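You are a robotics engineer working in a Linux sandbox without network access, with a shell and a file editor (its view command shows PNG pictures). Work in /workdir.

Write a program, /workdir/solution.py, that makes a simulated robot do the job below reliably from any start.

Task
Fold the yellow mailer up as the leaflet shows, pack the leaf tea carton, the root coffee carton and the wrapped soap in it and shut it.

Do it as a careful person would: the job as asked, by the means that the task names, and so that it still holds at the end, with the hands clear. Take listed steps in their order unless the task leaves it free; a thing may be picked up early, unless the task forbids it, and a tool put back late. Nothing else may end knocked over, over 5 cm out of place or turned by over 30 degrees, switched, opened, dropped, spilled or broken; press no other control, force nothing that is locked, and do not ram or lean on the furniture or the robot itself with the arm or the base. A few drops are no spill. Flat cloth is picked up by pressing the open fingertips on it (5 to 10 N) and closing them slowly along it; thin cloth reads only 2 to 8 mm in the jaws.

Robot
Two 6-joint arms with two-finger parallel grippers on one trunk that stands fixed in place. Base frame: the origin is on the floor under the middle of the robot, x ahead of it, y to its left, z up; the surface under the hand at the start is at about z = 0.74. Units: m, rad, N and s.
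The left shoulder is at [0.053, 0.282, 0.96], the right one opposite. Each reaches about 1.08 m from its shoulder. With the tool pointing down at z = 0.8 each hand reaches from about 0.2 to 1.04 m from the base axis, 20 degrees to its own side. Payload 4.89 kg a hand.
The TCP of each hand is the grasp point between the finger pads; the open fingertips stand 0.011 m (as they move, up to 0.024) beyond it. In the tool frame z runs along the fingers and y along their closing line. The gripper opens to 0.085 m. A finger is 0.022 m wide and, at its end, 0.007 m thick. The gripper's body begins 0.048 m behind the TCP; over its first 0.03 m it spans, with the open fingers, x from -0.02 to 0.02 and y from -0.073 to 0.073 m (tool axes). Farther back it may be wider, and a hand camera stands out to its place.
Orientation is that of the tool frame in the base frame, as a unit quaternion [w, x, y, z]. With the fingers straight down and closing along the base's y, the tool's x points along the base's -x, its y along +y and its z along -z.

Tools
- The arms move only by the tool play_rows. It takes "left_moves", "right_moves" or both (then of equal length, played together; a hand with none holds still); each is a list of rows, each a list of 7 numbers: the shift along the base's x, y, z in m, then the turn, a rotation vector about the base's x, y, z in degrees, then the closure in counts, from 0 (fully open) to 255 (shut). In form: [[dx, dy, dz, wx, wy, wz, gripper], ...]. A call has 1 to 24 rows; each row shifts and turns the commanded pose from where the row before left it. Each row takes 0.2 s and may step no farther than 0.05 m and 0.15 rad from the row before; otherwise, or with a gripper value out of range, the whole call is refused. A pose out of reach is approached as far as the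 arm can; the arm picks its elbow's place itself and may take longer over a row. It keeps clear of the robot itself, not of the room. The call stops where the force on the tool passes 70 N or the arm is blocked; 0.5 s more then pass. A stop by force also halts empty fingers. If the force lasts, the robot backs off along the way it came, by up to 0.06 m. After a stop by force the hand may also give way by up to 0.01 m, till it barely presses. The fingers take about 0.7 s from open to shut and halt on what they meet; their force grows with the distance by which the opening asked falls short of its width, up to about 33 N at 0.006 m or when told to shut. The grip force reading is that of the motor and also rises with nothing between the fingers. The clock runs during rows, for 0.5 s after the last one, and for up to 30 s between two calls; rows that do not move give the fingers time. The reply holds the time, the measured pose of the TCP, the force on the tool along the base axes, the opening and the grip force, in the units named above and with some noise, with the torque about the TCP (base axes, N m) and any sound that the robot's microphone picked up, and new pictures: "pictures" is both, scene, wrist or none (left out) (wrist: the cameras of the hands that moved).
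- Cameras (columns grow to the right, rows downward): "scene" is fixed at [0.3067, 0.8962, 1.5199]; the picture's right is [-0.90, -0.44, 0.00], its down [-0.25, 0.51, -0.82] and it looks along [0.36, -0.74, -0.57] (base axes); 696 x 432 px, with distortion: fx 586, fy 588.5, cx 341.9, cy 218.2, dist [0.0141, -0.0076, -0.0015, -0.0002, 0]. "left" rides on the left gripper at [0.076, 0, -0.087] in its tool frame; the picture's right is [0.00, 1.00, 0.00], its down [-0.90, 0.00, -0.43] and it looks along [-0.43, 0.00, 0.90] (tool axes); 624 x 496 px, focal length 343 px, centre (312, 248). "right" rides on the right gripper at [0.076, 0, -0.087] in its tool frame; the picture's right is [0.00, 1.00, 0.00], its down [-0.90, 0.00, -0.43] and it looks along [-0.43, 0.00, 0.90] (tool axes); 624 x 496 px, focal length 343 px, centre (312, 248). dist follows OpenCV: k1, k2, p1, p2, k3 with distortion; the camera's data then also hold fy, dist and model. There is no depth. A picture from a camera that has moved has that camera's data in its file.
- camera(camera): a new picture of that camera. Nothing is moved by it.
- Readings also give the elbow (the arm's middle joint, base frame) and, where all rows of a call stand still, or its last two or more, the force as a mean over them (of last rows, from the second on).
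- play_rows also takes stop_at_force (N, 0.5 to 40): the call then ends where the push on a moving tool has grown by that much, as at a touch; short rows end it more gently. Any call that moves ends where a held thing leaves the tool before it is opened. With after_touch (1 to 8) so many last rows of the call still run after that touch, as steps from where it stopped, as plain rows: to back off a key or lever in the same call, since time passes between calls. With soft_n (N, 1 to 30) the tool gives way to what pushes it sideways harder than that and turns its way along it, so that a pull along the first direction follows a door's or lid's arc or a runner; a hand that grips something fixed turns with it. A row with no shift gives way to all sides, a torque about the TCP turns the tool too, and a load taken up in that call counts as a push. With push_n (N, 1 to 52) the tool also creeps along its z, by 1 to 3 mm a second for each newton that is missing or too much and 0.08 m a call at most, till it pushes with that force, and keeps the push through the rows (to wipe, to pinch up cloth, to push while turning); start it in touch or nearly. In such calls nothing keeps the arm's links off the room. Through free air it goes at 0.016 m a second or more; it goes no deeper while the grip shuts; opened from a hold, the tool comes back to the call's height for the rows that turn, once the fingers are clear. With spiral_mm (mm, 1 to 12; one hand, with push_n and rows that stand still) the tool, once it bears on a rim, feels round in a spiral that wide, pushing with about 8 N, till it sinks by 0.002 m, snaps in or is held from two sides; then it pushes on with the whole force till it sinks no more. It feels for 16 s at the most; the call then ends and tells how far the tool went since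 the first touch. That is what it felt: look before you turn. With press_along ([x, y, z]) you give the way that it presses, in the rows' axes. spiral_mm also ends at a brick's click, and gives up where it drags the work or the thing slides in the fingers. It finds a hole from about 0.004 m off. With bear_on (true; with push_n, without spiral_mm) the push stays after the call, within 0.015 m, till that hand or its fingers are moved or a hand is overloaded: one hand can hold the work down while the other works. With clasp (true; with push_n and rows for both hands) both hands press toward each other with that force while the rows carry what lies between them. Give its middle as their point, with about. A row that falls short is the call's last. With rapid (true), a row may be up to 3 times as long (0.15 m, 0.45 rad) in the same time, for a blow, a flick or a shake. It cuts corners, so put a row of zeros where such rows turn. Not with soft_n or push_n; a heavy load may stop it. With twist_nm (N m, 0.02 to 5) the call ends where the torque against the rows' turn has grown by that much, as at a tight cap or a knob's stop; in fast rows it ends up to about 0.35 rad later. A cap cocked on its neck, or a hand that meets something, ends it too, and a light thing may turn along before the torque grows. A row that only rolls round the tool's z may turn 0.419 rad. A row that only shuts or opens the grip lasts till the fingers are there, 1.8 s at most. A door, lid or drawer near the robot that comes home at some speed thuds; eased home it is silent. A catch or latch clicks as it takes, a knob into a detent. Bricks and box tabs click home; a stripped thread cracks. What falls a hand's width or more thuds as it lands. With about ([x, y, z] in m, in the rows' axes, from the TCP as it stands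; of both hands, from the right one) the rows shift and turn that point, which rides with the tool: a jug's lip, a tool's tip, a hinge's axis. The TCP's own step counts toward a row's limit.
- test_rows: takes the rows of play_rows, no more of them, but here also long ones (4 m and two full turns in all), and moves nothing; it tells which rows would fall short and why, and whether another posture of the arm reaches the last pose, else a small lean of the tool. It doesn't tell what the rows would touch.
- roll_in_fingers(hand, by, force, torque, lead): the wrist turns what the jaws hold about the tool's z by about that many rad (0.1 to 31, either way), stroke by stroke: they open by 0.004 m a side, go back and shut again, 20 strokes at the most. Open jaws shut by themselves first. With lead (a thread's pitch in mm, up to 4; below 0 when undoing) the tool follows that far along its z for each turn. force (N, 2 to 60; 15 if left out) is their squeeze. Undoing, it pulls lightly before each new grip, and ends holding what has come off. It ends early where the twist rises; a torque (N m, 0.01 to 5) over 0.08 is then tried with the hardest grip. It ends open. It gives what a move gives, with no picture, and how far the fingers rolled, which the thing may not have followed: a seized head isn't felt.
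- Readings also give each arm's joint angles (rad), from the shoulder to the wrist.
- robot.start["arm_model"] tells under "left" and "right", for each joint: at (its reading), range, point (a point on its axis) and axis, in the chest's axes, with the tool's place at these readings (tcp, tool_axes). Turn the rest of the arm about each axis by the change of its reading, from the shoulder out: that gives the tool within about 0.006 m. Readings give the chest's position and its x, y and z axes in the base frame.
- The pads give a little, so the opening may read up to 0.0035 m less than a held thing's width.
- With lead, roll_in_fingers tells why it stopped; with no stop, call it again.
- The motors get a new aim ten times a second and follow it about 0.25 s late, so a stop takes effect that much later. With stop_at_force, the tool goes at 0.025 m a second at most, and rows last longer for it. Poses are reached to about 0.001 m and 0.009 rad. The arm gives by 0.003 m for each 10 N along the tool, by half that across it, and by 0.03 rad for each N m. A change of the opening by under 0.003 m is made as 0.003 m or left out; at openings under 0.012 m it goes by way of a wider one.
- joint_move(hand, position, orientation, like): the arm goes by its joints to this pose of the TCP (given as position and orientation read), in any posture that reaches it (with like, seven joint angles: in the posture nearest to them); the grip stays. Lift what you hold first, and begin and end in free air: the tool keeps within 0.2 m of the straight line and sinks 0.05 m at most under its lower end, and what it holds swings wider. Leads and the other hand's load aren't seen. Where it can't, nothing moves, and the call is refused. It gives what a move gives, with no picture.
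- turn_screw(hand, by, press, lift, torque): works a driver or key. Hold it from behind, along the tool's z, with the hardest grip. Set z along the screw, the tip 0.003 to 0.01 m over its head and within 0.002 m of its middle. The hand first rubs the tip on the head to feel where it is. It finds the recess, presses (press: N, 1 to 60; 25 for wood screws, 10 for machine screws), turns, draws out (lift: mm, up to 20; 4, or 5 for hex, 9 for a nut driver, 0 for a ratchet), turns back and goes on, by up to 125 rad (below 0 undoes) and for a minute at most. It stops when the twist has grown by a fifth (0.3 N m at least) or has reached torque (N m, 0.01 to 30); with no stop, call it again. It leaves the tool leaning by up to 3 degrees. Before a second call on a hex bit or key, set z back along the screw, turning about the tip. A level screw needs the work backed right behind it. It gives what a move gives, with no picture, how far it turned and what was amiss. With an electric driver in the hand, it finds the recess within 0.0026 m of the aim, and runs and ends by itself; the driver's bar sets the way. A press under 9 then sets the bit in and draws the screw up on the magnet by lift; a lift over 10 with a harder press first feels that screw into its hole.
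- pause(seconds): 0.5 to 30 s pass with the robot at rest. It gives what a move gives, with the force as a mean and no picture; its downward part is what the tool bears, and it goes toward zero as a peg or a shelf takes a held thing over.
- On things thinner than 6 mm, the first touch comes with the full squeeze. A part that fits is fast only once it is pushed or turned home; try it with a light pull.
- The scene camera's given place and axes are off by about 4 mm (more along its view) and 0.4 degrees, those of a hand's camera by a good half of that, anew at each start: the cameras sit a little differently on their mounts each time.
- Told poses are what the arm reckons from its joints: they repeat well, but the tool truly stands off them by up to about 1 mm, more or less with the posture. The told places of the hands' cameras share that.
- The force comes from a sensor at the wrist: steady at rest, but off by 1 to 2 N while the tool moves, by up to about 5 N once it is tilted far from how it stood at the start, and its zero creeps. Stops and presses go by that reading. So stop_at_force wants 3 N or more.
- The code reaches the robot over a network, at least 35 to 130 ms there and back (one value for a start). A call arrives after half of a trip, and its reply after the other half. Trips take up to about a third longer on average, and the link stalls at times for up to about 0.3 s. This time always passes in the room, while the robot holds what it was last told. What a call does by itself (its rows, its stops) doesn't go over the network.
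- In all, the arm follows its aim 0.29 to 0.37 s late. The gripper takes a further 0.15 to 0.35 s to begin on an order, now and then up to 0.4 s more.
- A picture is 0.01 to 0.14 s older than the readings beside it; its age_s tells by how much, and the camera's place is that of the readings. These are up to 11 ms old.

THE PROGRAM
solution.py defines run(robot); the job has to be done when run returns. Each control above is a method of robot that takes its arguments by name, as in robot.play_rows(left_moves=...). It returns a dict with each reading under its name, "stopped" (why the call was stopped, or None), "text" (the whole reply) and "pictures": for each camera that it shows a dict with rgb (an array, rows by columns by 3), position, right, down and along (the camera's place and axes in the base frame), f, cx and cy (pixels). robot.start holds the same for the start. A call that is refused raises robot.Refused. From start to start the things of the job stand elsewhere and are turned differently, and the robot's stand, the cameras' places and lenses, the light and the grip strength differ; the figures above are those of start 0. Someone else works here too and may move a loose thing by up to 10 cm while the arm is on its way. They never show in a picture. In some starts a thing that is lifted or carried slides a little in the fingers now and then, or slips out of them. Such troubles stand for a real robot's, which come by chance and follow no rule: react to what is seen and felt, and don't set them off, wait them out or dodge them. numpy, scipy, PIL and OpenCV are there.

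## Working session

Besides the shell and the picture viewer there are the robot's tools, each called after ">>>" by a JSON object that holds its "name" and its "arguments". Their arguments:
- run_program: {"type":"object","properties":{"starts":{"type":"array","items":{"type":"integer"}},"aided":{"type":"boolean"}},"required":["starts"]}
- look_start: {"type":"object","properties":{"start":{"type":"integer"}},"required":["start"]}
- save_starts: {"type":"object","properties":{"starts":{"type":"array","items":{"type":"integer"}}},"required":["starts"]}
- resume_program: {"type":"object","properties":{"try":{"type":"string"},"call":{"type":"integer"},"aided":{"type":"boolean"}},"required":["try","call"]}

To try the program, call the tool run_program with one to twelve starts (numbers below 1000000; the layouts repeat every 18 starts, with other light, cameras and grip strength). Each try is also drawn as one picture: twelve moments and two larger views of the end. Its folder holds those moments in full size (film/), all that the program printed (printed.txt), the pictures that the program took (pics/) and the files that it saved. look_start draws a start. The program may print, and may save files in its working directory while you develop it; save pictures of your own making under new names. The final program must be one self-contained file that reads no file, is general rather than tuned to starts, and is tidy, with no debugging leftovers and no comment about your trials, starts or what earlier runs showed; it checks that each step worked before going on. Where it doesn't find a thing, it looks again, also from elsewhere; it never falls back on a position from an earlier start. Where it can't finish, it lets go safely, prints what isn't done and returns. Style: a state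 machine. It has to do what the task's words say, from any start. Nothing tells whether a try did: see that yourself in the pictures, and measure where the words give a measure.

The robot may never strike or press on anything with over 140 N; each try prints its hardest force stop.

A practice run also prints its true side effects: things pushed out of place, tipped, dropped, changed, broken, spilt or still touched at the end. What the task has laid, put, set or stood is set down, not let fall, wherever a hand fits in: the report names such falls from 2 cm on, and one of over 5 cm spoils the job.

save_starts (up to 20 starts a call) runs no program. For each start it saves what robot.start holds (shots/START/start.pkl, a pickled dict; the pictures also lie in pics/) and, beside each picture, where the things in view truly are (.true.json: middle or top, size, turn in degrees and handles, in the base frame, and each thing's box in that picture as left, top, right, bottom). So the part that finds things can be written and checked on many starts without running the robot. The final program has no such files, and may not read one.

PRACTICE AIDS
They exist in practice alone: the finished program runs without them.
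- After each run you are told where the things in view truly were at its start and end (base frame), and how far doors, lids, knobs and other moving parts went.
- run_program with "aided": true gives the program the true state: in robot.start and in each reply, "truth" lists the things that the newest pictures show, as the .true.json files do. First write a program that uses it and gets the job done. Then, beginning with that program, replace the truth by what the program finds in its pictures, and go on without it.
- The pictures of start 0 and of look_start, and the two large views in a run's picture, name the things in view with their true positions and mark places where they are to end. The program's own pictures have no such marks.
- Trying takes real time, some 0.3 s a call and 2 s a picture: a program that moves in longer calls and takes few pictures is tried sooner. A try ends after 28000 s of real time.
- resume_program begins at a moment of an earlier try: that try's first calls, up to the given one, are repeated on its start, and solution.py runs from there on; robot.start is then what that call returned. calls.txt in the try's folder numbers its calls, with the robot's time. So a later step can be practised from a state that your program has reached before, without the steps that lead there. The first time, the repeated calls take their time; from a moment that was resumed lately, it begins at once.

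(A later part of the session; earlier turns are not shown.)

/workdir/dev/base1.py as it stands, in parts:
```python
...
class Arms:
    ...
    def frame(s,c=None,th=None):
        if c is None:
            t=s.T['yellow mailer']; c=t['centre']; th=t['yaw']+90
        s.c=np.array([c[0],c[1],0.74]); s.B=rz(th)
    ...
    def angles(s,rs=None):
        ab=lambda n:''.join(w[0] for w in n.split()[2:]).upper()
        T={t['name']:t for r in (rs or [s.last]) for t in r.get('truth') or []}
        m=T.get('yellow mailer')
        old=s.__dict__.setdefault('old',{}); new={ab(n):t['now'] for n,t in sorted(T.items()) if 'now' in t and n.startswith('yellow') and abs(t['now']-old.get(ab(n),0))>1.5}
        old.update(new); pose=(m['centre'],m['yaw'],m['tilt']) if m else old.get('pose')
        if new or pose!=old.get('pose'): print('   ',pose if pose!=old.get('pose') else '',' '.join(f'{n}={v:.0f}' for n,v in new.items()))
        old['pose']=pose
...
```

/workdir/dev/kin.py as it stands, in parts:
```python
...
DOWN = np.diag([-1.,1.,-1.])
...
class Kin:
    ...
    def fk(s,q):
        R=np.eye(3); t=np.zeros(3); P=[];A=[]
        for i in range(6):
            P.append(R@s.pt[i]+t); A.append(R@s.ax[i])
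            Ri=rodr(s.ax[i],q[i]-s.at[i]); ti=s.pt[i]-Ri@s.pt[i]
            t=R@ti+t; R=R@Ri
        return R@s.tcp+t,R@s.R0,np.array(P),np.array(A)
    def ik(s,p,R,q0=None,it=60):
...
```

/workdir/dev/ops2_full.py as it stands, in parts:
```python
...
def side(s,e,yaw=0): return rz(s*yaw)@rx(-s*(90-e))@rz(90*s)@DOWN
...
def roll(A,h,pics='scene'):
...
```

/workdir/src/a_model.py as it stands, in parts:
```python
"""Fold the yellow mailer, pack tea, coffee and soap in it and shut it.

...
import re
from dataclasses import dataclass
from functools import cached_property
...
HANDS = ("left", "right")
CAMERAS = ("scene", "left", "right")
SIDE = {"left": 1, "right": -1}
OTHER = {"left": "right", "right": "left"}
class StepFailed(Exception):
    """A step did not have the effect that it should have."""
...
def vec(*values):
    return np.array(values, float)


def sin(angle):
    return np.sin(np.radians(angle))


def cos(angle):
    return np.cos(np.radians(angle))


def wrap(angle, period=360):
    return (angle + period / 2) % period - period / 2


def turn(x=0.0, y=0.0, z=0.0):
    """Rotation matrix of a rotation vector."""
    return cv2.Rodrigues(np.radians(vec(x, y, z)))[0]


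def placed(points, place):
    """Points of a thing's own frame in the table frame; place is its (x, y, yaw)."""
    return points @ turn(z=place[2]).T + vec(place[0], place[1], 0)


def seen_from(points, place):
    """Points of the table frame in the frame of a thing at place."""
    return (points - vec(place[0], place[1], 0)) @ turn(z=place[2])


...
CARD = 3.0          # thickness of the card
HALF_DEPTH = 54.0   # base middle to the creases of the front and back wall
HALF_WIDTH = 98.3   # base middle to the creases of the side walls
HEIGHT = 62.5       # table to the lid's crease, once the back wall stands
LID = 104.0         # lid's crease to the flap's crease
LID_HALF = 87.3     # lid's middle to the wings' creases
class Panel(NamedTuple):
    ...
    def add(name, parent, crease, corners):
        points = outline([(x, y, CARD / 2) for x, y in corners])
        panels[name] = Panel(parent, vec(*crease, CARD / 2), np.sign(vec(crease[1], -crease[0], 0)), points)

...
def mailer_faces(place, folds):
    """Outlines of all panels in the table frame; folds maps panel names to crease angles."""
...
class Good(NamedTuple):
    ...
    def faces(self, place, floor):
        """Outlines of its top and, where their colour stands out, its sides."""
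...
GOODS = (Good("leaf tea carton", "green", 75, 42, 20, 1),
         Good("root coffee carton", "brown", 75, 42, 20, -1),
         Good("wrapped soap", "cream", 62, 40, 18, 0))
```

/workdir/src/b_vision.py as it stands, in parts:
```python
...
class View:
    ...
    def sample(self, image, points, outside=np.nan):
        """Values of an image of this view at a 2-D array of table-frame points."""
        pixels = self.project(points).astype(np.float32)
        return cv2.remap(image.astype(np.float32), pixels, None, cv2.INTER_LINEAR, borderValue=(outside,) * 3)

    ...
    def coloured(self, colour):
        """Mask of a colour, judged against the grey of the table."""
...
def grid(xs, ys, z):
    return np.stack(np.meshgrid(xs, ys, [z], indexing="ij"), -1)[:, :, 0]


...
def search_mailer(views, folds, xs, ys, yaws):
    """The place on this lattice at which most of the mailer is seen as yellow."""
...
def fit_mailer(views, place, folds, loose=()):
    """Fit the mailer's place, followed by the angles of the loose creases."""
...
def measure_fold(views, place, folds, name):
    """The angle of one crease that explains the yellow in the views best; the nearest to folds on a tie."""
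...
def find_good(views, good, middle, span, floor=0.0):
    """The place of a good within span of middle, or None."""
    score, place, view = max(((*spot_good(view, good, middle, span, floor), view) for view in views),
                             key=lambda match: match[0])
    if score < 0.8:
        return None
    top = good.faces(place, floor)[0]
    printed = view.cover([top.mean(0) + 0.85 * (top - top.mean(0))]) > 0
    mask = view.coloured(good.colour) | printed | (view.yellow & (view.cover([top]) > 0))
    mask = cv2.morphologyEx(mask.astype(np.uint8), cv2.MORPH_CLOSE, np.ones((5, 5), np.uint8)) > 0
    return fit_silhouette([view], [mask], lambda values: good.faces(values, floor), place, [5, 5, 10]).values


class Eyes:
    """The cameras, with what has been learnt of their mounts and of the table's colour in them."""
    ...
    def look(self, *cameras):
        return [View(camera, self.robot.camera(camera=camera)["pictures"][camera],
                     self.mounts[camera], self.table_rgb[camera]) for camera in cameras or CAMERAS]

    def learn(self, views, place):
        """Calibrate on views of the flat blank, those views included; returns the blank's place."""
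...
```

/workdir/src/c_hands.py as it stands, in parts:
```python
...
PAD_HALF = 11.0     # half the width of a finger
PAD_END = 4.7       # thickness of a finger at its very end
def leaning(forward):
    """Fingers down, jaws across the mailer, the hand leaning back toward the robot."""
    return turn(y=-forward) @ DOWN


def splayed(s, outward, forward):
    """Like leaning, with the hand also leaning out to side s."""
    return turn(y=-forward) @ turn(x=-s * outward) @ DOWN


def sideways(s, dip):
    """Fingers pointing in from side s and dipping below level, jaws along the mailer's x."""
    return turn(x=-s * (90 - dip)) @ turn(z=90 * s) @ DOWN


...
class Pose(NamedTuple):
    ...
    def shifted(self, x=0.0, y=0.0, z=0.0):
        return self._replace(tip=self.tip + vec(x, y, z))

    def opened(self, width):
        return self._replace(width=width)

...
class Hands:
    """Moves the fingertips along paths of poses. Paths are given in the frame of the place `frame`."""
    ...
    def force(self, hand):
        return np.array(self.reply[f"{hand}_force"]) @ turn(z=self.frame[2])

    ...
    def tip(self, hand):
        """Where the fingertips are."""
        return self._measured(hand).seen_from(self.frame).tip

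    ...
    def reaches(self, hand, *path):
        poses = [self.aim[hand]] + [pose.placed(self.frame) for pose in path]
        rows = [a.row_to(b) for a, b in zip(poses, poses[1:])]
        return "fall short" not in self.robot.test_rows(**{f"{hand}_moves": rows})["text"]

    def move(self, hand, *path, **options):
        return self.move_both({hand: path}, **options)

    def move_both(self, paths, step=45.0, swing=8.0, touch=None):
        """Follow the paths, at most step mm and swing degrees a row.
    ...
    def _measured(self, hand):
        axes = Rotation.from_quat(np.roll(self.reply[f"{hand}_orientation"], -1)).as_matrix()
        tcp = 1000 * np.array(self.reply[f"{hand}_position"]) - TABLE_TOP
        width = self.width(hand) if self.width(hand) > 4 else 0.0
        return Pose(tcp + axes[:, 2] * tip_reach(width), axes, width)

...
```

```bash
cd /workdir && sed -i 's/if score < 0.8:/if score < 1.2:/' src/b_vision.py && sed -i 's/^from dataclasses import dataclass$/from enum import Enum/' src/a_model.py && cat > src/d_strokes.py <<'EOF'


# ---------------------------------------------------------------- strokes
# Poses in the mailer's frame. s is the side of the hand (1 left, -1 right) and u a distance toward that side.
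# The pads grip the card too well to slide on it, so each stroke follows the arc of the panel that it folds.

def lookout(s):
    """From here the hand's camera sees the whole mailer."""
    return Pose(vec(0, s * 230, 160), sideways(s, 20), 85)


def stand_by(s, axes, width):
    """Room to turn the hand, beside the mailer."""
    return Pose(vec(-40, s * 220, 150), axes, width)


def on_base(x, y, axes, width):
    """Fingertips just touching the card where it lies on the table."""
    return Pose(vec(x, y, CARD + PAD_HALF * abs(axes[2, 0]) + (width / 2 + PAD_END) * abs(axes[2, 1])), axes, width)


def on_side_wall(s, u):
    """Both fingertips just touching the top of a rolled side wall."""
    return Pose(vec(-12, s * (u - PAD_HALF * sin(15)), 65 + PAD_HALF * cos(15)), sideways(s, 15), 60)


def behind_wall(end, angle, radius, y, axes):
    """Shut fingertips on the outer face of the back (end 1) or front (end -1) wall, folded by angle."""
    along, inward = vec(end * cos(angle), 0, sin(angle)), vec(-end * sin(angle), 0, cos(angle))
    stand_off = CARD / 2 + PAD_HALF * abs(axes[:, 0] @ inward) + PAD_END * abs(axes[:, 1] @ inward)
    return Pose(vec(end * HALF_DEPTH, y, CARD / 2) + radius * along - stand_off * inward, axes, 0)


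def behind_wing_root(s, angle):
    """Shut fingers as a rod behind the flat lid and back wall, folded by angle."""
    return Pose(vec(HALF_DEPTH + 122 * cos(angle), s * 104, 122 * sin(angle)), sideways(s, 25), 0)


def ear_strokes(s, end):
    """The way in that sweeps an ear round against its wall, and the way out."""
    def at(inside, u, z, axes=splayed(s, 52, 8)):
        return Pose(vec(end * (HALF_DEPTH - inside), s * u, z), axes, 0)

    steep = splayed(s, 48, 14 if end > 0 else 0)
    return ([at(-50, 175, 35), at(-50, 125, 25), at(-10, 128, 25), at(14, 128, 25), at(30, 112, 25), at(34, 97, 27),
             at(36, 82, 30, steep), at(18, 66, 32, steep)], [at(33, 82, 30, steep), at(30, 175, 35)])


def upright_stroke(s, end):
    """Pushes a front or back wall that has leant out upright again."""
    front = [(-100, 150, 50), (-100, 75, 50), (-66, 75, 50), (-66, 75, 50), (-90, 75, 50), (-90, 175, 50)]
    back = [(135, 175, 110), (135, 122, 110), (62, 122, 122), (62, 122, 122), (85, 122, 122), (85, 180, 110)]
    return [Pose(vec(x, s * u, z), splayed(s, 52, 8), 0) for x, u, z in (back if end > 0 else front)]


def inner_pad(s, x, u, z, outward, forward, width):
    """The pose that has the end of the inner finger's pad at x, u, z."""
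    return Pose(vec(x, s * (u + width / 2 * cos(outward)), z - width / 2 * sin(outward)),
                splayed(s, outward, forward), width)


def raise_side_stroke(s):
    """Reaches under the overhanging side panel and stands it up."""
    def under(angle, x, gap, outward, forward, width=0):
        u, z = HALF_WIDTH + 104 * cos(angle) + gap * sin(angle), CARD / 2 + 104 * sin(angle) - gap * cos(angle)
        return inner_pad(s, x, u, z, outward, forward, width)

    return ([Pose(vec(-90, s * 200, 70), leaning(45), 0), under(0, -80, 42, 0, 45), under(0, -38, 42, 0, 45)]
            + [under(angle, -38, 28 - 0.3 * angle, 0.9 * angle, 45) for angle in range(0, 61, 6)]
            + [under(65, -25, 7, 50, 30), under(70, 0, 6, 45, 8), under(70, 0, 6, 45, 8, 30)]
            + [under(angle, 0, 6, 80 - angle / 2, 8, 60) for angle in range(70, 91, 5)])


def roll_side_stroke(s):
    """Rolls the inner wall over the ears, the jaws coming down astride the side wall."""
    def over(angle):
        radius = np.interp(angle, [0, 90, 150], [41, 42, 53])
        gap = np.interp(angle, [0, 60], [6, CARD / 2])
        u = np.interp(angle, [90, 180], [HALF_WIDTH, 92.2]) - radius * sin(angle) + gap * cos(angle)
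        return inner_pad(s, 0, u, 63 + radius * cos(angle) + gap * sin(angle), max(0, 35 - 0.27 * angle), 8,
                         60 if angle < 105 else min(60, 102 - u))

    return [over(angle) for angle in (*range(10, 121, 10), *range(125, 161, 5))]


def on_wing(s, angle):
    """The near finger on the outside of a wing folded by angle; toward 160 the far one backs the lid."""
    corner, radius = (vec(-13, 6), 47) if angle < 54 else (vec(-PAD_END, 0), 36.8) if angle < 90 else (vec(0, 0), 32.1)
    x = HALF_DEPTH - radius * sin(angle) + CARD / 2 * cos(angle) - corner[0]
    u = LID_HALF + radius * cos(angle) + CARD / 2 * sin(angle) - corner[1] + PAD_HALF * sin(15)
    width = np.interp(angle, [110, 160], [42, HALF_DEPTH + CARD / 2 - x])
    return Pose(vec(x + width / 2, s * u, 118), sideways(s, 15), width)


def on_flap(s, angle, radius, width):
    """Jaws round the flap of the upright lid, folded by angle."""
    return Pose(vec(HALF_DEPTH - radius * sin(angle), s * 30, HEIGHT + LID + radius * cos(angle)),
                turn(y=-angle) @ sideways(s, 80), width)


def astride_flap(s, rise):
    """One finger on the lid, raised by rise, and one on the flap, which is bent in further as the lid sinks."""
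    bend = np.interp(rise, [42, 55, 72, 85, 90], [115, 100, 74, 58, 46])
    slope, lean = bend - rise, max(0, bend / 2 - rise)
    crease = vec(HALF_DEPTH - LID * cos(rise), s * 10, HEIGHT + LID * sin(rise))
    corner, radius = (vec(-13, 0, 6), 45) if slope < -36 else (vec(-PAD_END, 0, 0), 34.7) if slope < 0 else (0, 30)
    pad = crease - radius * vec(cos(slope), 0, sin(slope)) + CARD / 2 * vec(-sin(slope), 0, cos(slope)) - corner
    jaw_line, lid_normal = vec(cos(lean), 0, sin(lean)), vec(sin(rise), 0, cos(rise))
    width = max(34, (CARD / 2 + (crease - pad) @ lid_normal) / (jaw_line @ lid_normal))
    return Pose(pad + jaw_line * width / 2, turn(y=-lean) @ sideways(s, 90), width)


def on_lid(s, rise, lean=0, width=60):
    """The far finger alone on the lid, raised by rise."""
    pad = vec(HALF_DEPTH, s * 10, HEIGHT) + turn(y=rise) @ vec(-74, 0, CARD / 2)
    return Pose(pad - width / 2 * vec(cos(lean), 0, sin(lean)), turn(y=-lean) @ sideways(s, 90), width)
EOF
cat > src/e_job.py <<'EOF'


# ---------------------------------------------------------------- the job

class State(Enum):
    SURVEY = "finding the mailer, the goods and the table's edge"
    MAKE_ROOM = "making room for the blank"
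    BACK_WALL = "raising the back wall"
    FRONT_WALL = "raising the front wall"
    EARS = "folding the ears in"
    SIDE_WALLS = "rolling the side walls in"
    PACK = "packing the goods"
    WINGS = "folding the lid's wings"
    FLAP = "folding the tuck flap"
    SHUT = "shutting the lid"


class Grasp(NamedTuple):
    hand: str
    pose: Pose      # in the frame of the good, as wide as the good is


TIPPING_DEPTH = 62      # table's edge to the base's middle when the front wall overhangs
OVERHANG_DEPTH = 24     # ... when the side panels overhang
SAFE_DEPTH = 75         # ... when the mailer stands wholly on the table
ENDS = {"front": -1, "back": 1}


class Job:
    """One method for each state. It returns when its step is seen to be done, and raises StepFailed if not.

    Flat card can't be picked off the table, so the blank is slid over the table's edge, where a finger gets under
    it. Creases spring back, so each one is overfolded and held. One hand holds the mailer while the other works.
    """

    def __init__(self, robot):
        self.hands, self.eyes = Hands(robot), Eyes(robot)
        self.folds = {}         # crease angles, by panel
        self.goods = {}         # last seen places of the goods
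        self.views = []         # the views in which the mailer was last found
        self.edge = None        # frame on the table's front edge, x toward the table
        self.near = self.far = None     # the hand on the mailer's side of the robot, and the other one
        self.locked = set()     # sides whose tabs have clicked home

    @property
    def place(self):
        return self.hands.frame

    # ---- finding the mailer

    def _fit_mailer(self, views, guess):
        loose = [name for name in ("back wall", "front wall") if name in self.folds]
        fit = fit_mailer(views, guess, self.folds, loose)
        if fit.share < 0.3:
            return False
        self.hands.frame, self.views = fit.values[:3], views
        self.folds.update(zip(loose, fit.values[3:]))
        return True

    def _search_mailer(self, views, middle, span, yaws):
        xs, ys = (centre + np.arange(-span, span + 1, 20) for centre in middle[:2])
        x, y, yaw = search_mailer(views, self.folds, xs, ys, yaws)
        near = np.arange(-15, 16, 5)
        return self._fit_mailer(views, search_mailer(views, self.folds, x + near, y + near, yaw + near / 2))

    def _track(self):
        """Correct the mailer's place, with the hands where they are."""
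        if not self._fit_mailer(self.eyes.look(), self.place):
            raise StepFailed("the mailer is not where it was")

    def _observe(self):
        """Take both hands to their lookouts and find the mailer, from higher up if need be."""
        for rise in (0, 0, 120, 0):
            before = self.place
            self.hands.move_both({hand: [lookout(s).shifted(z=rise)] for hand, s in SIDE.items()})
            views = self.eyes.look()
            found = self._fit_mailer(views, before) or self._search_mailer(
                views, before, 160, before[2] + np.arange(-60, 61, 10))
            if found and not rise and np.linalg.norm(self.place - before) < 20:
                return
        raise StepFailed("the mailer is not to be found")

    def _angle(self, panel):
        self.folds[panel] = measure_fold(self.views, self.place, self.folds, panel)
        return self.folds[panel]

    def _confirm(self, expected, tolerance):
        """Look whether the creases stand at the expected angles."""
        self.folds.update(expected)
        self._observe()
        wrong = [f"the {panel} stands at {self.folds[panel]:.0f} degrees"
                 for panel, angle in expected.items() if abs(self._angle(panel) - angle) > tolerance]
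        if wrong:
            raise StepFailed(" and ".join(wrong))

    # ---- holding and sliding the mailer

    def _press(self, hand, pose, force):
        """Bear down with about force N on what the fingertips touch at pose."""
        hands = self.hands
        hands.move(hand, pose.shifted(z=12), step=10)
        unloaded = hands.force(hand)[2]
        hands.move(hand, pose.shifted(z=-force / 4), step=6)
        for _ in range(3):
            missing = force - (hands.force(hand)[2] - unloaded)
            if missing < 0.2 * force:
                return
            hands.move(hand, hands.pose(hand).shifted(z=-min(missing / 3, 4)), step=5)
        raise StepFailed(f"the {hand} hand finds nothing to hold")

    def _hold_base(self, hand, pose, force):
        above = pose.shifted(x=-20, z=110)
        self.hands.move(hand, stand_by(SIDE[hand], pose.axes, pose.width), above)
        self._track()
        self.hands.move(hand, pose.shifted(x=-3, z=25))
        self._press(hand, pose, force)

    def _pin_base(self, hand):
        """Hold the base with the shut fingers, which leaves room for the other hand."""
        s = SIDE[hand]
        self._hold_base(hand, on_base(5, s * 36, splayed(s, 5, 10), 0), 25)

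    def _release_base(self, hand):
        pose = self.hands.pose(hand)
        self.hands.move(hand, pose.shifted(z=15), pose.shifted(z=30), pose.shifted(x=-20, z=120),
                        stand_by(SIDE[hand], pose.axes, pose.width))

    def _hold_side(self, hand, u=95):
        s = SIDE[hand]
        self.hands.move(hand, on_side_wall(s, u).shifted(y=s * 60, z=35))
        self._track()
        self.hands.move(hand, on_side_wall(s, u).shifted(z=15))
        self._press(hand, on_side_wall(s, u), 24)

    def _release_side(self, hand):
        pose = self.hands.pose(hand)
        self.hands.move(hand, pose.shifted(z=25), pose.shifted(y=SIDE[hand] * 80, z=45), step=20)

    def _at_depth(self, depth):
        """The place square to the table's edge and that far in from it, straight across from the present one."""
        across = seen_from(vec(*self.place[:2], 0), self.edge)[1]
        return vec(*placed(vec(depth, across, 0), self.edge)[:2], self.edge[2])

    def _slide(self, depth, slack=2.5):
        """Slide the mailer by two fingertips on its base till it lies square at that depth."""
        def arrived():
            off = self._at_depth(depth) - self.place
            return np.linalg.norm(off[:2]) < slack and abs(wrap(off[2])) < slack / 3

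        hand = self.near
        for _ in range(4):
            if arrived():
                return
            self._hold_base(hand, on_base(18, 0, leaning(10), 70), 16)
            for _ in range(3):
                grip, goal = self.hands.pose(hand), self._at_depth(depth)
                goal[2] = self.place[2] + np.clip(wrap(goal[2] - self.place[2]), -45, 45)
                self.hands.frame = goal
                self.hands.move(hand, grip, step=10, swing=3.5)
                self._track()
                if arrived():
                    break
            self._release_base(hand)
            self._observe()
        raise StepFailed("the mailer does not slide to its place")

    # ---- handling the goods

    def _feel_edge(self, hand):
        """A point of the table's front edge beside the blank, found by a light touch."""
        hands = self.hands
        for ahead in (-215, -265, -315):
            start = Pose(vec(ahead, SIDE[hand] * 265, -8), DOWN, 0)
            hands.move(hand, start.shifted(z=120), start.shifted(z=30))
            if hands.move(hand, start, step=6, touch=4):
                hands.move(hand, start.shifted(z=40))
                continue
            touched = hands.move(hand, start.shifted(x=200), step=9, touch=4)
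            point = placed(hands.tip(hand) + vec(PAD_HALF, 0, 0), hands.frame)
            hands.move(hand, hands.pose(hand).shifted(x=-25), hands.pose(hand).shifted(x=-25, z=150))
            if touched:
                return point
        raise StepFailed("the table's edge is not to be felt")

    def _find_good(self, good):
        """Look for a good where it was last seen, then all round the mailer; returns its place."""
        last = seen_from(vec(*self.goods.get(good, self.place)[:2], 0), self.place)
        first = "left" if last[1] > 0 else "right"
        for hand, x, u in [(first, 0, 260), (OTHER[first], 0, 260), (first, -80, 400), (OTHER[first], -80, 400)]:
            self.hands.move(hand, Pose(vec(x, SIDE[hand] * u, 280), DOWN, 85))
            place = find_good(self.eyes.look(hand), good, self.place, 500)
            if place is not None:
                self.goods[good] = place
                return place
        raise StepFailed(f"the {good.name} is not to be found")

    def _on_good(self, pose, place, floor=0.0):
        """A pose given in the frame of a good at place, in the mailer's frame."""
        return pose.shifted(z=floor).placed(place).seen_from(self.place)

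    def _choose_grasp(self, good, place):
        """A grasp in reach: across the good's width if that can be, else across its length."""
        hand = "left" if seen_from(vec(*place[:2], 0), self.place)[1] > 0 else "right"
        for quarter, width in ((0, good.width), (90, good.length)):
            for heading in sorted(wrap(place[2] + quarter + vec(0, 180)), key=lambda h: abs(h + 15 * SIDE[hand])):
                spin = turn(z=heading - place[2])
                pose = Pose(spin @ vec(2, 0, 10), spin @ leaning(20 if width == good.width else 28), width)
                there = self._on_good(pose, place)
                if abs(heading) < 130 and self.hands.reaches(hand, there.shifted(x=8, z=90), there.shifted(x=8)):
                    return Grasp(hand, pose)
        raise StepFailed(f"the {good.name} is out of reach")

    def _pick(self, good):
        """Grip a good gently and lift it; returns the grasp."""
        hands = self.hands
        for _ in range(4):
            place = self._find_good(good)
            grasp = hand, pose = self._choose_grasp(good, place)
            wide = pose.opened(min(pose.width + 22, 85))
            hands.move(hand, self._on_good(wide, place, 90), self._on_good(wide, place, 35))
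            closer = find_good(self.eyes.look(hand), good, place, 20)
            if closer is None or np.linalg.norm((closer - place)[:2]) > 15 or abs(wrap(closer[2] - place[2], 180)) > 10:
                hands.move(hand, self._on_good(wide, place, 120))
                continue
            place = self.goods[good] = vec(*closer[:2], place[2] + wrap(closer[2] - place[2], 180))
            hands.move(hand, self._on_good(wide, place, 22))
            if hands.move(hand, self._on_good(wide, place), step=6, touch=5):
                hands.move(hand, self._on_good(wide, place, 120))
                continue
            tight = pose.opened(pose.width - 2.2)
            hands.move(hand, *[self._on_good(tight, place)] * 2)
            hands.move(hand, self._on_good(tight, place, 30), self._on_good(tight, place, 85), step=30)
            if self._holds(good, grasp):
                return grasp
        raise StepFailed(f"the {good.name} could not be picked up")

    def _holds(self, good, grasp):
        """Whether the hand's camera shows the good between the jaws."""
        top = grid(np.arange(-16, 17, 2), np.arange(-16, 17, 2), good.height)
        aim = self.hands.aim[grasp.hand]
        top = (top - grasp.pose.tip) @ grasp.pose.axes @ aim.axes.T + aim.tip
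        view, = self.eyes.look(grasp.hand)
        return view.sample(view.coloured(good.colour), top, 0).mean() > 0.3

    def _set_down(self, grasp, place, floor):
        """Lower the held good onto place and let go; False, still holding it, if something is in the way."""
        hand, hands = grasp.hand, self.hands
        there = self._on_good(grasp.pose, place, floor).opened(hands.pose(hand).width)
        if hands.move(hand, there, step=8, touch=5) and hands.tip(hand)[2] > there.tip[2] + 12:
            hands.move(hand, there.shifted(z=85))
            return False
        there = hands.pose(hand).opened(grasp.pose.width + 5)
        hands.move(hand, there, there, there, there.shifted(z=25), there.shifted(x=-10, z=90))
        return True

    def _in_the_way(self, spot, clearance):
        """Whether the blank comes that close to a spot when it is slid out over the table's edge."""
        tipping, overhang = self._at_depth(TIPPING_DEPTH), self._at_depth(OVERHANG_DEPTH)
        way = np.vstack([np.linspace(self.place, tipping, 8), np.linspace(tipping, overhang, 3)])
        points = np.vstack([np.vstack(mailer_faces(place, {})) for place in way])
        return np.linalg.norm(points[:, :2] - spot[:2], axis=1).min() < clearance

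    def _free_spot(self, good):
        """The nearest spot for a good that is in easy reach, clear of the blank and of the other goods."""
        here = self.goods[good]
        s = np.sign(seen_from(vec(*here[:2], 0), self.place)[1])
        spots = placed(grid(np.arange(0, 221, 10), s * np.arange(200, 311, 10), 0), self._at_depth(TIPPING_DEPTH))
        others = [place for other, place in self.goods.items() if other != good]
        for spot in sorted(spots.reshape(-1, 3), key=lambda spot: np.linalg.norm(spot[:2] - here[:2])):
            if (spot[0] < 860 and all(np.linalg.norm(spot[:2] - other[:2]) > 100 for other in others)
                    and not self._in_the_way(spot, 55)):
                return spot
        raise StepFailed(f"there is no room for the {good.name}")

    def _shift_good(self, good):
        """Set a good down at a free spot, lengthways to the mailer."""
        spot = self._free_spot(good)
        grasp = self._pick(good)
        heading = np.degrees(np.arctan2(*grasp.pose.axes[1::-1, 2]))
        place = vec(*spot[:2], min((0, 180), key=lambda yaw: abs(wrap(yaw + heading - 10 * SIDE[grasp.hand]))))
        self.hands.move(grasp.hand, self._on_good(grasp.pose, place, 40).opened(self.hands.pose(grasp.hand).width))
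        if not self._set_down(grasp, place, 0):
            raise StepFailed(f"the {good.name} could not be set down")
        self.goods[good] = place
        self._find_good(good)

    def _packed(self, good, views):
        """Where a good lies in the mailer, in the mailer's frame; None if it is not in it."""
        place = find_good(views, good, self.place, 60, CARD)
        if place is None:
            return None
        x, y, _ = seen_from(vec(*place[:2], 0), self.place)
        return vec(x, y, wrap(place[2] - self.place[2], 180)) if abs(x) < 40 and abs(y) < 75 else None

    def _pack_good(self, good):
        hands = self.hands
        grasp = self._pick(good)
        hand, s, grip = grasp.hand, SIDE[grasp.hand], hands.pose(grasp.hand).width
        heading = np.degrees(np.arctan2(*grasp.pose.axes[1::-1, 2]))
        lifted = hands.pose(hand)
        hands.move(hand, lifted.shifted(y=s * max(0, 240 - s * lifted.tip[1])),
                   Pose(vec(-20, s * 240, 100), leaning(20), grip), step=35)
        self._track()
        slot = vec(*placed(vec(6, 30 * good.slot, 0), self.place)[:2], self.place[2] - heading)
        hands.move(hand, self._on_good(grasp.pose, slot, 85).shifted(x=-8).opened(grip),
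                   self._on_good(grasp.pose, slot, 72).opened(grip), step=35)
        if not self._holds(good, grasp):
            raise StepFailed(f"the {good.name} slipped out of the fingers")
        if not self._set_down(grasp, slot, CARD):
            raise StepFailed(f"the {good.name} does not go into its place")
        if good.slot:
            beside = Pose(vec(7, -12 * good.slot, 12), leaning(15), 0)
            pushed = beside.shifted(y=35.5 * good.slot)
            hands.move(hand, *[beside.shifted(x=-8, z=60)] * 3, beside.shifted(z=20))
            hands.move(hand, beside, pushed, step=6)
            hands.move(hand, pushed.shifted(y=-5 * good.slot), beside.shifted(x=-10, z=80))
        hands.move(hand, Pose(vec(-5, 0, 120), leaning(8), 85))
        lies = self._packed(good, self.eyes.look(hand))
        hands.move(hand, stand_by(s, leaning(8), 85))
        if lies is None:
            raise StepFailed(f"the {good.name} is not in the mailer")

    # ---- the states

    def survey(self):
        hands, views = self.hands, self.eyes.look()
        for y in (0, 250, -250, None):
            if self._search_mailer(views, vec(750, 0), 440, np.arange(-180, 180, 10)):
                break
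            if y is None:
                raise StepFailed("the blank is not to be found")
            hands.move_both({hand: [Pose(vec(680, y + s * 200, 350), DOWN, 85)] for hand, s in SIDE.items()})
            views = self.eyes.look()
        rough = self.place
        hands.frame = vec(*rough[:2], 0)
        views = []
        for x, u, z, spin in ((20, 170, 300, -90), (20, 170, 110, -90), (-20, 230, 330, 0)):
            hands.move_both({hand: [Pose(vec(x, s * u, z), turn(z=s * spin) @ DOWN, 85)] for hand, s in SIDE.items()})
            views += self.eyes.look(*(HANDS if spin else CAMERAS))
        place = self.eyes.learn(views, rough)
        left, right = (self._feel_edge(hand) for hand in HANDS)
        self.edge = vec(*right[:2], np.degrees(np.arctan2(right[0] - left[0], left[1] - right[1])))
        hands.frame = place
        self.near = "left" if place[1] > 0 else "right"
        self.far = OTHER[self.near]
        for good in GOODS:
            seen = find_good(views[-2:], good, place, 500)
            self.goods[good] = self._find_good(good) if seen is None else seen
        self._observe()

    def make_room(self):
        for good in GOODS:
            place = self.goods[good]
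            in_the_way = any(self._in_the_way(point, 8) for point in good.faces(place, 0)[0][::3])
            self.hands.move_both({hand: [stand_by(s, DOWN, 85)] for hand, s in SIDE.items()})
            if in_the_way or self._choose_grasp(good, place).pose.width != good.width:
                self._shift_good(good)
        self._observe()

    def back_wall(self):
        hands, near, far, s = self.hands, self.near, self.far, SIDE[self.near]
        self._slide(TIPPING_DEPTH)
        rod, tipper = Pose(vec(170, s * 104, 35), sideways(s, 25), 0), on_base(-100, 0, leaning(68), 85)
        hands.move_both({near: [rod.shifted(x=-40, y=s * 90, z=80), rod.shifted(y=s * 60, z=20)],
                         far: [stand_by(-s, leaning(40), 85), tipper.shifted(x=-10, z=110), tipper.shifted(z=40)]})
        self._track()
        hands.move_both({near: [rod.shifted(y=s * 56)], far: [tipper.shifted(z=7)]})
        hands.move(far, tipper.shifted(z=-13), step=4)
        hands.move(near, rod, step=20)
        hands.move(far, tipper.shifted(z=27), step=6)
        hands.move(far, tipper.shifted(x=80, z=25))
        self._press(far, tipper.shifted(x=80), 28)

        def wall(angle, radius, u=65, dip=70):
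            return behind_wall(1, angle, radius, s * u, sideways(s, dip))

        hands.move(near, *[behind_wing_root(s, angle) for angle in range(25, 131, 7)])
        hands.move(near, wall(135, 122, 104, 45), wall(135, 115, 70), wall(132, 60), wall(132, 48), step=10)
        hands.move(near, *[wall(angle, 48) for angle in range(138, 163, 6)])
        hands.pause(4)
        hands.move(near, wall(150, 48), wall(140, 48), wall(132, 48), wall(132, 115, 70), wall(132, 122, 104, 45),
                   behind_wing_root(s, 126), step=15)
        hands.move(near, *[behind_wing_root(s, angle) for angle in range(120, 69, -10)],
                   behind_wing_root(s, 70).shifted(y=s * 90))
        hands.move(far, tipper.shifted(x=80, z=9), tipper.shifted(x=65, z=22), tipper.shifted(z=30),
                   tipper.shifted(x=-10, z=110), stand_by(-s, leaning(40), 85))
        self._confirm({"back wall": 89}, 10)

    def front_wall(self):
        hands, near, far, s = self.hands, self.near, self.far, SIDE[self.far]
        self._slide(TIPPING_DEPTH, 6)
        self._hold_base(near, on_base(19, -s * 35, leaning(12), 85), 28)

        def wall(angle):
            return behind_wall(-1, angle, 50, s * 55, leaning(60))

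        below = Pose(vec(-100, s * 55, -30), leaning(60), 0)
        hands.move(far, stand_by(s, leaning(40), 0), below.shifted(x=-35, y=s * 40, z=130), below.shifted(x=-35, z=50),
                   below.shifted(x=-35), below, *[wall(angle) for angle in range(0, 163, 9)])
        hands.pause(4)
        hands.move(far, *[wall(angle) for angle in range(150, 69, -10)], below.shifted(x=-30, y=s * 25, z=90),
                   below.shifted(x=-20, y=s * 120, z=150), stand_by(s, leaning(40), 0))
        self._release_base(near)
        self._confirm({"front wall": 87}, 12)

    def ears(self):
        hands = self.hands
        self._slide(OVERHANG_DEPTH)
        for hand in (self.far, self.near):
            s = SIDE[hand]
            self._pin_base(OTHER[hand])
            hands.move(hand, stand_by(s, splayed(s, 52, 8), 0), Pose(vec(-110, s * 190, 70), splayed(s, 52, 8), 0))
            for end in ENDS.values():
                way_in, way_out = ear_strokes(s, end)
                hands.move(hand, *way_in[:2])
                hands.move(hand, *way_in[2:], step=10)
                hands.pause(3)
                hands.move(hand, *way_out, *upright_stroke(s, end), step=22)
            hands.move(hand, stand_by(s, splayed(s, 52, 8), 0))
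            self._release_base(OTHER[hand])
            self._confirm({f"{hand} {end} ear": 88 for end in ENDS}, 25)

    def side_walls(self):
        for hand in (self.near, self.far):
            if hand not in self.locked:
                self._side_wall(hand)

    def _side_wall(self, hand):
        hands, s = self.hands, SIDE[hand]
        self._slide(OVERHANG_DEPTH, 3.5)
        self._pin_base(OTHER[hand])
        clicks = hands.clicks
        hands.move(hand, stand_by(s, leaning(40), 0), *raise_side_stroke(s), step=30)
        hands.move(hand, *roll_side_stroke(s))
        pinch = Pose(vec(0, s * 95.2, 9), leaning(8), 0)
        hands.move(hand, *[pinch.shifted(y=-s * 7.2).opened(26)] * 2, *[pinch] * 3, step=2)
        hands.move(hand, *[pinch.opened(25)] * 3, pinch.shifted(x=-8, z=71).opened(25),
                   *[pinch.shifted(x=-8, z=69)] * 3)
        hands.move(hand, pinch.shifted(x=-8, y=-s * 1.2, z=49), step=4)
        hands.move(hand, pinch.shifted(x=-15, z=100), stand_by(s, leaning(8), 0))
        self._release_base(OTHER[hand])
        self.folds.update({f"{hand} wall top": 90, f"{hand} inner wall": 90})
        self._confirm({f"{hand} outer wall": 90}, 8)
        if hands.clicks == clicks:
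            raise StepFailed(f"the tabs of the {hand} wall did not click home")
        self.locked.add(hand)

    def pack(self):
        self._slide(SAFE_DEPTH, 6)
        for good in GOODS:
            self._pack_good(good)
        self._observe()

    def wings(self):
        hands = self.hands
        for hand in (self.far, self.near):
            s = SIDE[hand]
            self._hold_side(OTHER[hand])
            hands.move(hand, on_wing(s, 0).shifted(x=12, y=s * 55), on_wing(s, 0).shifted(x=12))
            hands.move(hand, *[on_wing(s, angle) for angle in (*range(0, 111, 10), *range(115, 161, 5), 160, 160)],
                       step=10)
            hands.pause(3)
            hands.move(hand, *[on_wing(s, angle) for angle in range(155, 79, -5)], on_wing(s, 80).shifted(y=s * 80),
                       step=20)
            self._release_side(OTHER[hand])
            self._confirm({f"{hand} wing": 93}, 15)

    def flap(self):
        hands, hand, s = self.hands, self.near, SIDE[self.near]
        self._hold_side(self.far)
        above = on_flap(s, 0, 85, 45)
        hands.move(hand, above.shifted(x=-50, y=s * 170), above, on_flap(s, 0, 25, 45))
        hands.move(hand, *[on_flap(s, 0, 25, width) for width in (30, 15, 0, 0, 0)])
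        if hands.width(hand) < 1.5:
            raise StepFailed("the flap is not between the fingers")
        hands.move(hand, *[on_flap(s, angle, 25, 0) for angle in range(5, 86, 5)])
        hands.pause(2)
        hands.move(hand, *[on_flap(s, angle, 25, 0) for angle in range(80, 49, -5)],
                   *[on_flap(s, 50, 25, width) for width in (15, 30, 30, 30)], on_flap(s, 50, 85, 30),
                   on_flap(s, 50, 85, 30).shifted(y=s * 190))
        self._release_side(self.far)
        self._confirm({"flap": 46}, 20)

    def shut(self):
        hands, hand, s = self.hands, self.near, SIDE[self.near]
        self._hold_side(self.far, 97)
        above = astride_flap(s, 90).shifted(z=35)
        hands.move(hand, above.shifted(x=-50, y=s * 190), above)
        hands.move(hand, *[astride_flap(s, rise) for rise in range(90, 23, -3)], step=10)
        hands.move(hand, on_lid(s, 22, 28, 50), on_lid(s, 18, 15), *[on_lid(s, rise) for rise in (10, 7, 4, 2, 0)],
                   on_lid(s, 0).shifted(z=-4))
        hands.pause(4)
        hands.move(hand, on_lid(s, 0).shifted(z=30), on_lid(s, 0).shifted(y=s * 100, z=110))
        self._release_side(self.far)
        self.folds["flap"] = 90
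        self._confirm({"lid": 90}, 5)

    # ---- after a failure

    def let_go(self):
        """Take both hands off the work."""
        hands = self.hands
        for hand in sorted(HANDS, key=lambda hand: hands.force(hand)[2]):
            pose = hands.pose(hand)
            eased = pose.shifted(z=12).opened(max(pose.width, 20))
            clear = eased.shifted(*-60 * pose.axes[:, 2])
            hands.move(hand, pose.opened(eased.width), eased, clear, clear.shifted(z=max(0, 150 - clear.tip[2])),
                       step=20)


def run(robot):
    job = Job(robot)
    for state in State:
        getattr(job, state.name.lower())()
EOF
cat > dev/fake.py <<'EOF'
# offline reach / clearance check with a kinematic stand-in for the robot
import sys,glob,traceback; sys.path.insert(0,'dev')
from kin import Kin,pickle
exec(''.join(open(f).read() for f in sorted(glob.glob('src/*.py'))))
def seg(a,b,c,d):
    t=np.linspace(0,1,12)[:,None]; return np.linalg.norm((a+t*(b-a))[:,None]-(c+t*(d-c))[None],axis=2).min()
class Fake:
    def __init__(s,st,edge):
        s.K={h:Kin(st,h) for h in HANDS}; s.start=dict(st); s.edge=edge/1000; s.q={h:s.K[h].at.copy() for h in HANDS}; s.t=0
        s.p={h:np.array(st[h+'_position']) for h in HANDS}; s.R={h:DOWN.copy() for h in HANDS}; s.w={h:85 for h in HANDS}; s.worst={}; s.L={}
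    def where(s):
        return '/'.join(f'{f.name}:{f.lineno}' for f in traceback.extract_stack() if f.filename=='<string>' and not f.name.startswith('move'))
    def rec(s,k,v,lim):
        if v<lim:
            key=(k,s.where()); s.worst[key]=min(s.worst.get(key,9e9),round(float(v),3))
    def reply(s):
        r={'stopped':None,'text':''}
        for h in HANDS:
            r[h+'_position']=s.p[h]; r[h+'_orientation']=np.roll(Rotation.from_matrix(s.R[h]).as_quat(),1); r[h+'_width']=max(s.w[h],3)/1000; r[h+'_force']=[0,0,-s.p[h][2]*1300]
        return r
    def pause(s,seconds): s.t+=seconds; return s.reply()
    def test_rows(s,**k):
        (n,rows),=k.items(); h=n[:-6]; p,R,q=s.p[h],s.R[h],s.q[h]
        for r in rows:
            for i in range(8):
                p=p+np.array(r[:3])/8; R=turn(*np.array(r[3:6])/8)@R; q,e=s.K[h].ik(p,R,q)
            if e>1e-3: return {'text':'fall short'}
        return {'text':''}
    def play_rows(s,stop_at_force=None,**k):
        n=len(next(iter(k.values()))); s.t+=0.2*n+0.7
        for i in range(n):
            for m,rows in k.items():
                h=m[:-6]; r=rows[i]; assert np.linalg.norm(r[:3])<0.05 and np.linalg.norm(r[3:6])<8.5,r
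                s.p[h]=s.p[h]+r[:3]; s.R[h]=turn(*r[3:6])@s.R[h]; s.w[h]=85.3*(1-r[6]/255)
                q,e=s.K[h].ik(s.p[h],s.R[h],s.q[h],30); s.rec(h+' ik',-e,-1e-3); s.rec(h+' jump',-abs(q-s.q[h]).max(),-0.5); s.q[h]=q
                K=s.K[h]; lim=np.minimum(q-K.rng[:,0],K.rng[:,1]-q); s.rec(h+f' limit{lim.argmin()}',lim.min(),0.25 if lim.argmin()==2 else 0.08); s.rec(h+' sing',abs(np.sin(q[4])),0.2)
                p,R,P,A=K.fk(q); w2=p-0.242*R[:,2]
                s.L[h]=[(P[2],P[3],.06),(P[3],P[4],.06),(P[4],w2,.055),(w2,p-0.1*R[:,2],.045),(p+R@[0.08,0,-.1],p+R@[0.08,0,-.1],.03)]
                for nm,c in (('fore',P[3]),('w1',P[4]),('w2',w2)):
                    s.rec(h+' table '+nm,np.hypot(max(0,s.edge-c[0]),max(0,c[2]-0.74))-0.064,0.015)
            if len(s.L)==2 and i%2==0: s.rec('arms',min(seg(a,b,c,d)-r1-r2 for a,b,r1 in s.L['left'] for c,d,r2 in s.L['right']),0.015)
        return s.reply()
def track(self): pass
def observe(self): self.hands.move_both({hand: [lookout(s)] for hand, s in SIDE.items()})
def confirm(self,e,t): self.folds.update(e); self.hands.clicks+=1; observe(self)
Job._track=track; Job._observe=observe; Job._confirm=confirm; Job._holds=lambda *a:True; Job._packed=lambda *a:vec(0,0,0); Eyes.look=lambda *a:[]
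import json
for n in map(int,sys.argv[1:]):
    st=pickle.load(open(f'shots/{n}/start.pkl','rb')); T={t['name']:t for f in glob.glob(f'shots/{n}/pics/*.true.json') for t in json.load(open(f))['things']}
    pl=lambda n,o=0:vec(*np.array(T[n]['centre'][:2])*1000,T[n]['yaw']+o)
    edge=648 if T.get('crank knob',{'centre':[0]})['centre'][0]>0.75 else 598
    r=Fake(st,edge); j=Job(r); j.hands.frame=pl('yellow mailer',90); j.edge=vec(edge,0,0); j.goods={g:pl(g.name) for g in GOODS}
    j.near='left' if j.place[1]>0 else 'right'; j.far=OTHER[j.near]; observe(j); g0=dict(j.goods)
    find_good=lambda v,g,*a:j.goods[g]
    try:
        for state in list(State)[1:]: getattr(j,state.name.lower())()
    except StepFailed as e: print('FAIL',e)
    print(n,edge,T.get('crank knob',{'centre':[0]})['centre'],j.place.round(),round(r.t),[(g.name[:4],g0[g].round().tolist(),j.goods[g].round().tolist()) for g in GOODS if np.linalg.norm((g0[g]-j.goods[g])[:2])>1])
    for k,v in r.worst.items(): print('    ',k,v)
EOF
time python3 dev/fake.py 6 12
```

```text
FAIL the leaf tea carton is out of reach
6 648 [0.772, -0.325, 0.754] [776. 220. -25.] 7 []
     ('left ik', '') -0.664
     ('left limit2', '') 0.0
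     ('left jump', '') -1.548
     ('left limit1', '') 0.0
     ('left table fore', '') -0.064
     ('left table w1', '') -0.064
     ('left table w2', '') -0.064
     ('left ik', 'make_room:983') -0.946
     ('left limit1', 'make_room:983') 0.0
     ('left table fore', 'make_room:983') -0.064
     ('left table w1', 'make_room:983') -0.064
     ('left table w2', 'make_room:983') -0.064
12 598 [0.722, -0.525, 0.754] [673. -83.   0.] 504 []
real	0m4.580s
user	0m4.246s
sys	0m0.170s
```

```bash
cd /workdir && python3 - <<'EOF'
s=open('src/e_job.py').read()
s=s.replace('''            self.hands.move_both({hand: [lookout(s).shifted(z=rise)] for hand, s in SIDE.items()})
''','''            self.hands.move_both({hand: [self._unturned(lookout(s).shifted(z=rise))] for hand, s in SIDE.items()})
''').replace('''    # ---- finding the mailer
''','''    def _unturned(self, pose):
        """A pose that goes with the mailer's position but not with its yaw."""
        return pose.seen_from(vec(0, 0, self.place[2]))

    # ---- finding the mailer
''').replace("self.hands.move(hand, Pose(vec(x, SIDE[hand] * u, 280), DOWN, 85))","self.hands.move(hand, self._unturned(Pose(vec(x, SIDE[hand] * u, 280), DOWN, 85)))").replace("[stand_by(s, DOWN, 85)] for hand","[self._unturned(stand_by(s, DOWN, 85))] for hand")
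open('src/e_job.py','w').write(s)
EOF
sed -i 's/\[lookout(s)\]/[self._unturned(lookout(s))]/' dev/fake.py; wc -l src/*; time python3 dev/fake.py $(seq 0 17)
```

```text
  151 src/a_model.py
  211 src/b_vision.py
  150 src/c_hands.py
  116 src/d_strokes.py
  518 src/e_job.py
 1146 total
0 598 [0.722, -0.475, 0.754] [673.  -7.   0.] 506 []
1 648 [0.772, -0.475, 0.754] [723.  15.   0.] 501 []
2 598 [0] [673. 112.   0.] 526 [('wrap', [1003.0, -162.0, 113.0], [810.0, -148.0, 0.0])]
     ('left limit2', 'side_walls:1058/_side_wall:1065') 0.221
3 598 [0.722, -0.525, 0.754] [673. -34.   0.] 504 []
4 598 [0.722, -0.325, 0.754] [673. 123.   0.] 502 []
     ('left limit2', 'side_walls:1058/_side_wall:1065') 0.209
5 598 [0.722, -0.425, 0.754] [673.   3.   0.] 508 []
6 648 [0.772, -0.325, 0.754] [723. 220.   0.] 505 []
     ('right table fore', 'wings:1090/_hold_side:765/_press:735') 0.007
     ('right table w1', 'wings:1090/_hold_side:765/_press:735') 0.008
     ('right table fore', 'flap:1102/_hold_side:765/_press:735') 0.007
     ('right table w1', 'flap:1102/_hold_side:765/_press:735') 0.008
     ('right table fore', 'shut:1118/_hold_side:765/_press:735') 0.007
     ('right table w1', 'shut:1118/_hold_side:765/_press:735') 0.008
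7 598 [0.722, -0.525, 0.754] [673. -31.   0.] 521 [('leaf', [649.0, 200.0, -147.0], [660.0, 259.0, 180.0])]
8 598 [0] [673.  49.   0.] 503 []
9 598 [0.722, -0.325, 0.754] [673. 125.   0.] 503 []
     ('left limit2', 'side_walls:1058/_side_wall:1065') 0.208
10 648 [0.772, -0.325, 0.754] [723. 152.   0.] 503 []
11 598 [0] [673. 107.   0.] 524 [('leaf', [735.0, 371.0, 110.0], [730.0, 397.0, 180.0])]
     ('left limit2', 'side_walls:1058/_side_wall:1065') 0.226
12 598 [0.722, -0.525, 0.754] [673. -83.   0.] 504 []
13 598 [0.722, -0.375, 0.754] [673.  81.   0.] 519 [('leaf', [669.0, 309.0, 71.0], [670.0, 371.0, 0.0])]
14 648 [0.772, -0.425, 0.754] [723.  13.   0.] 508 []
15 598 [0.722, -0.425, 0.754] [673.  74.   0.] 504 []
16 598 [0.722, -0.525, 0.754] [673. -38.   0.] 505 []
17 648 [0.772, -0.475, 0.754] [723.  -3.   0.] 501 []
real	0m55.663s
user	0m54.980s
sys	0m0.112s
```

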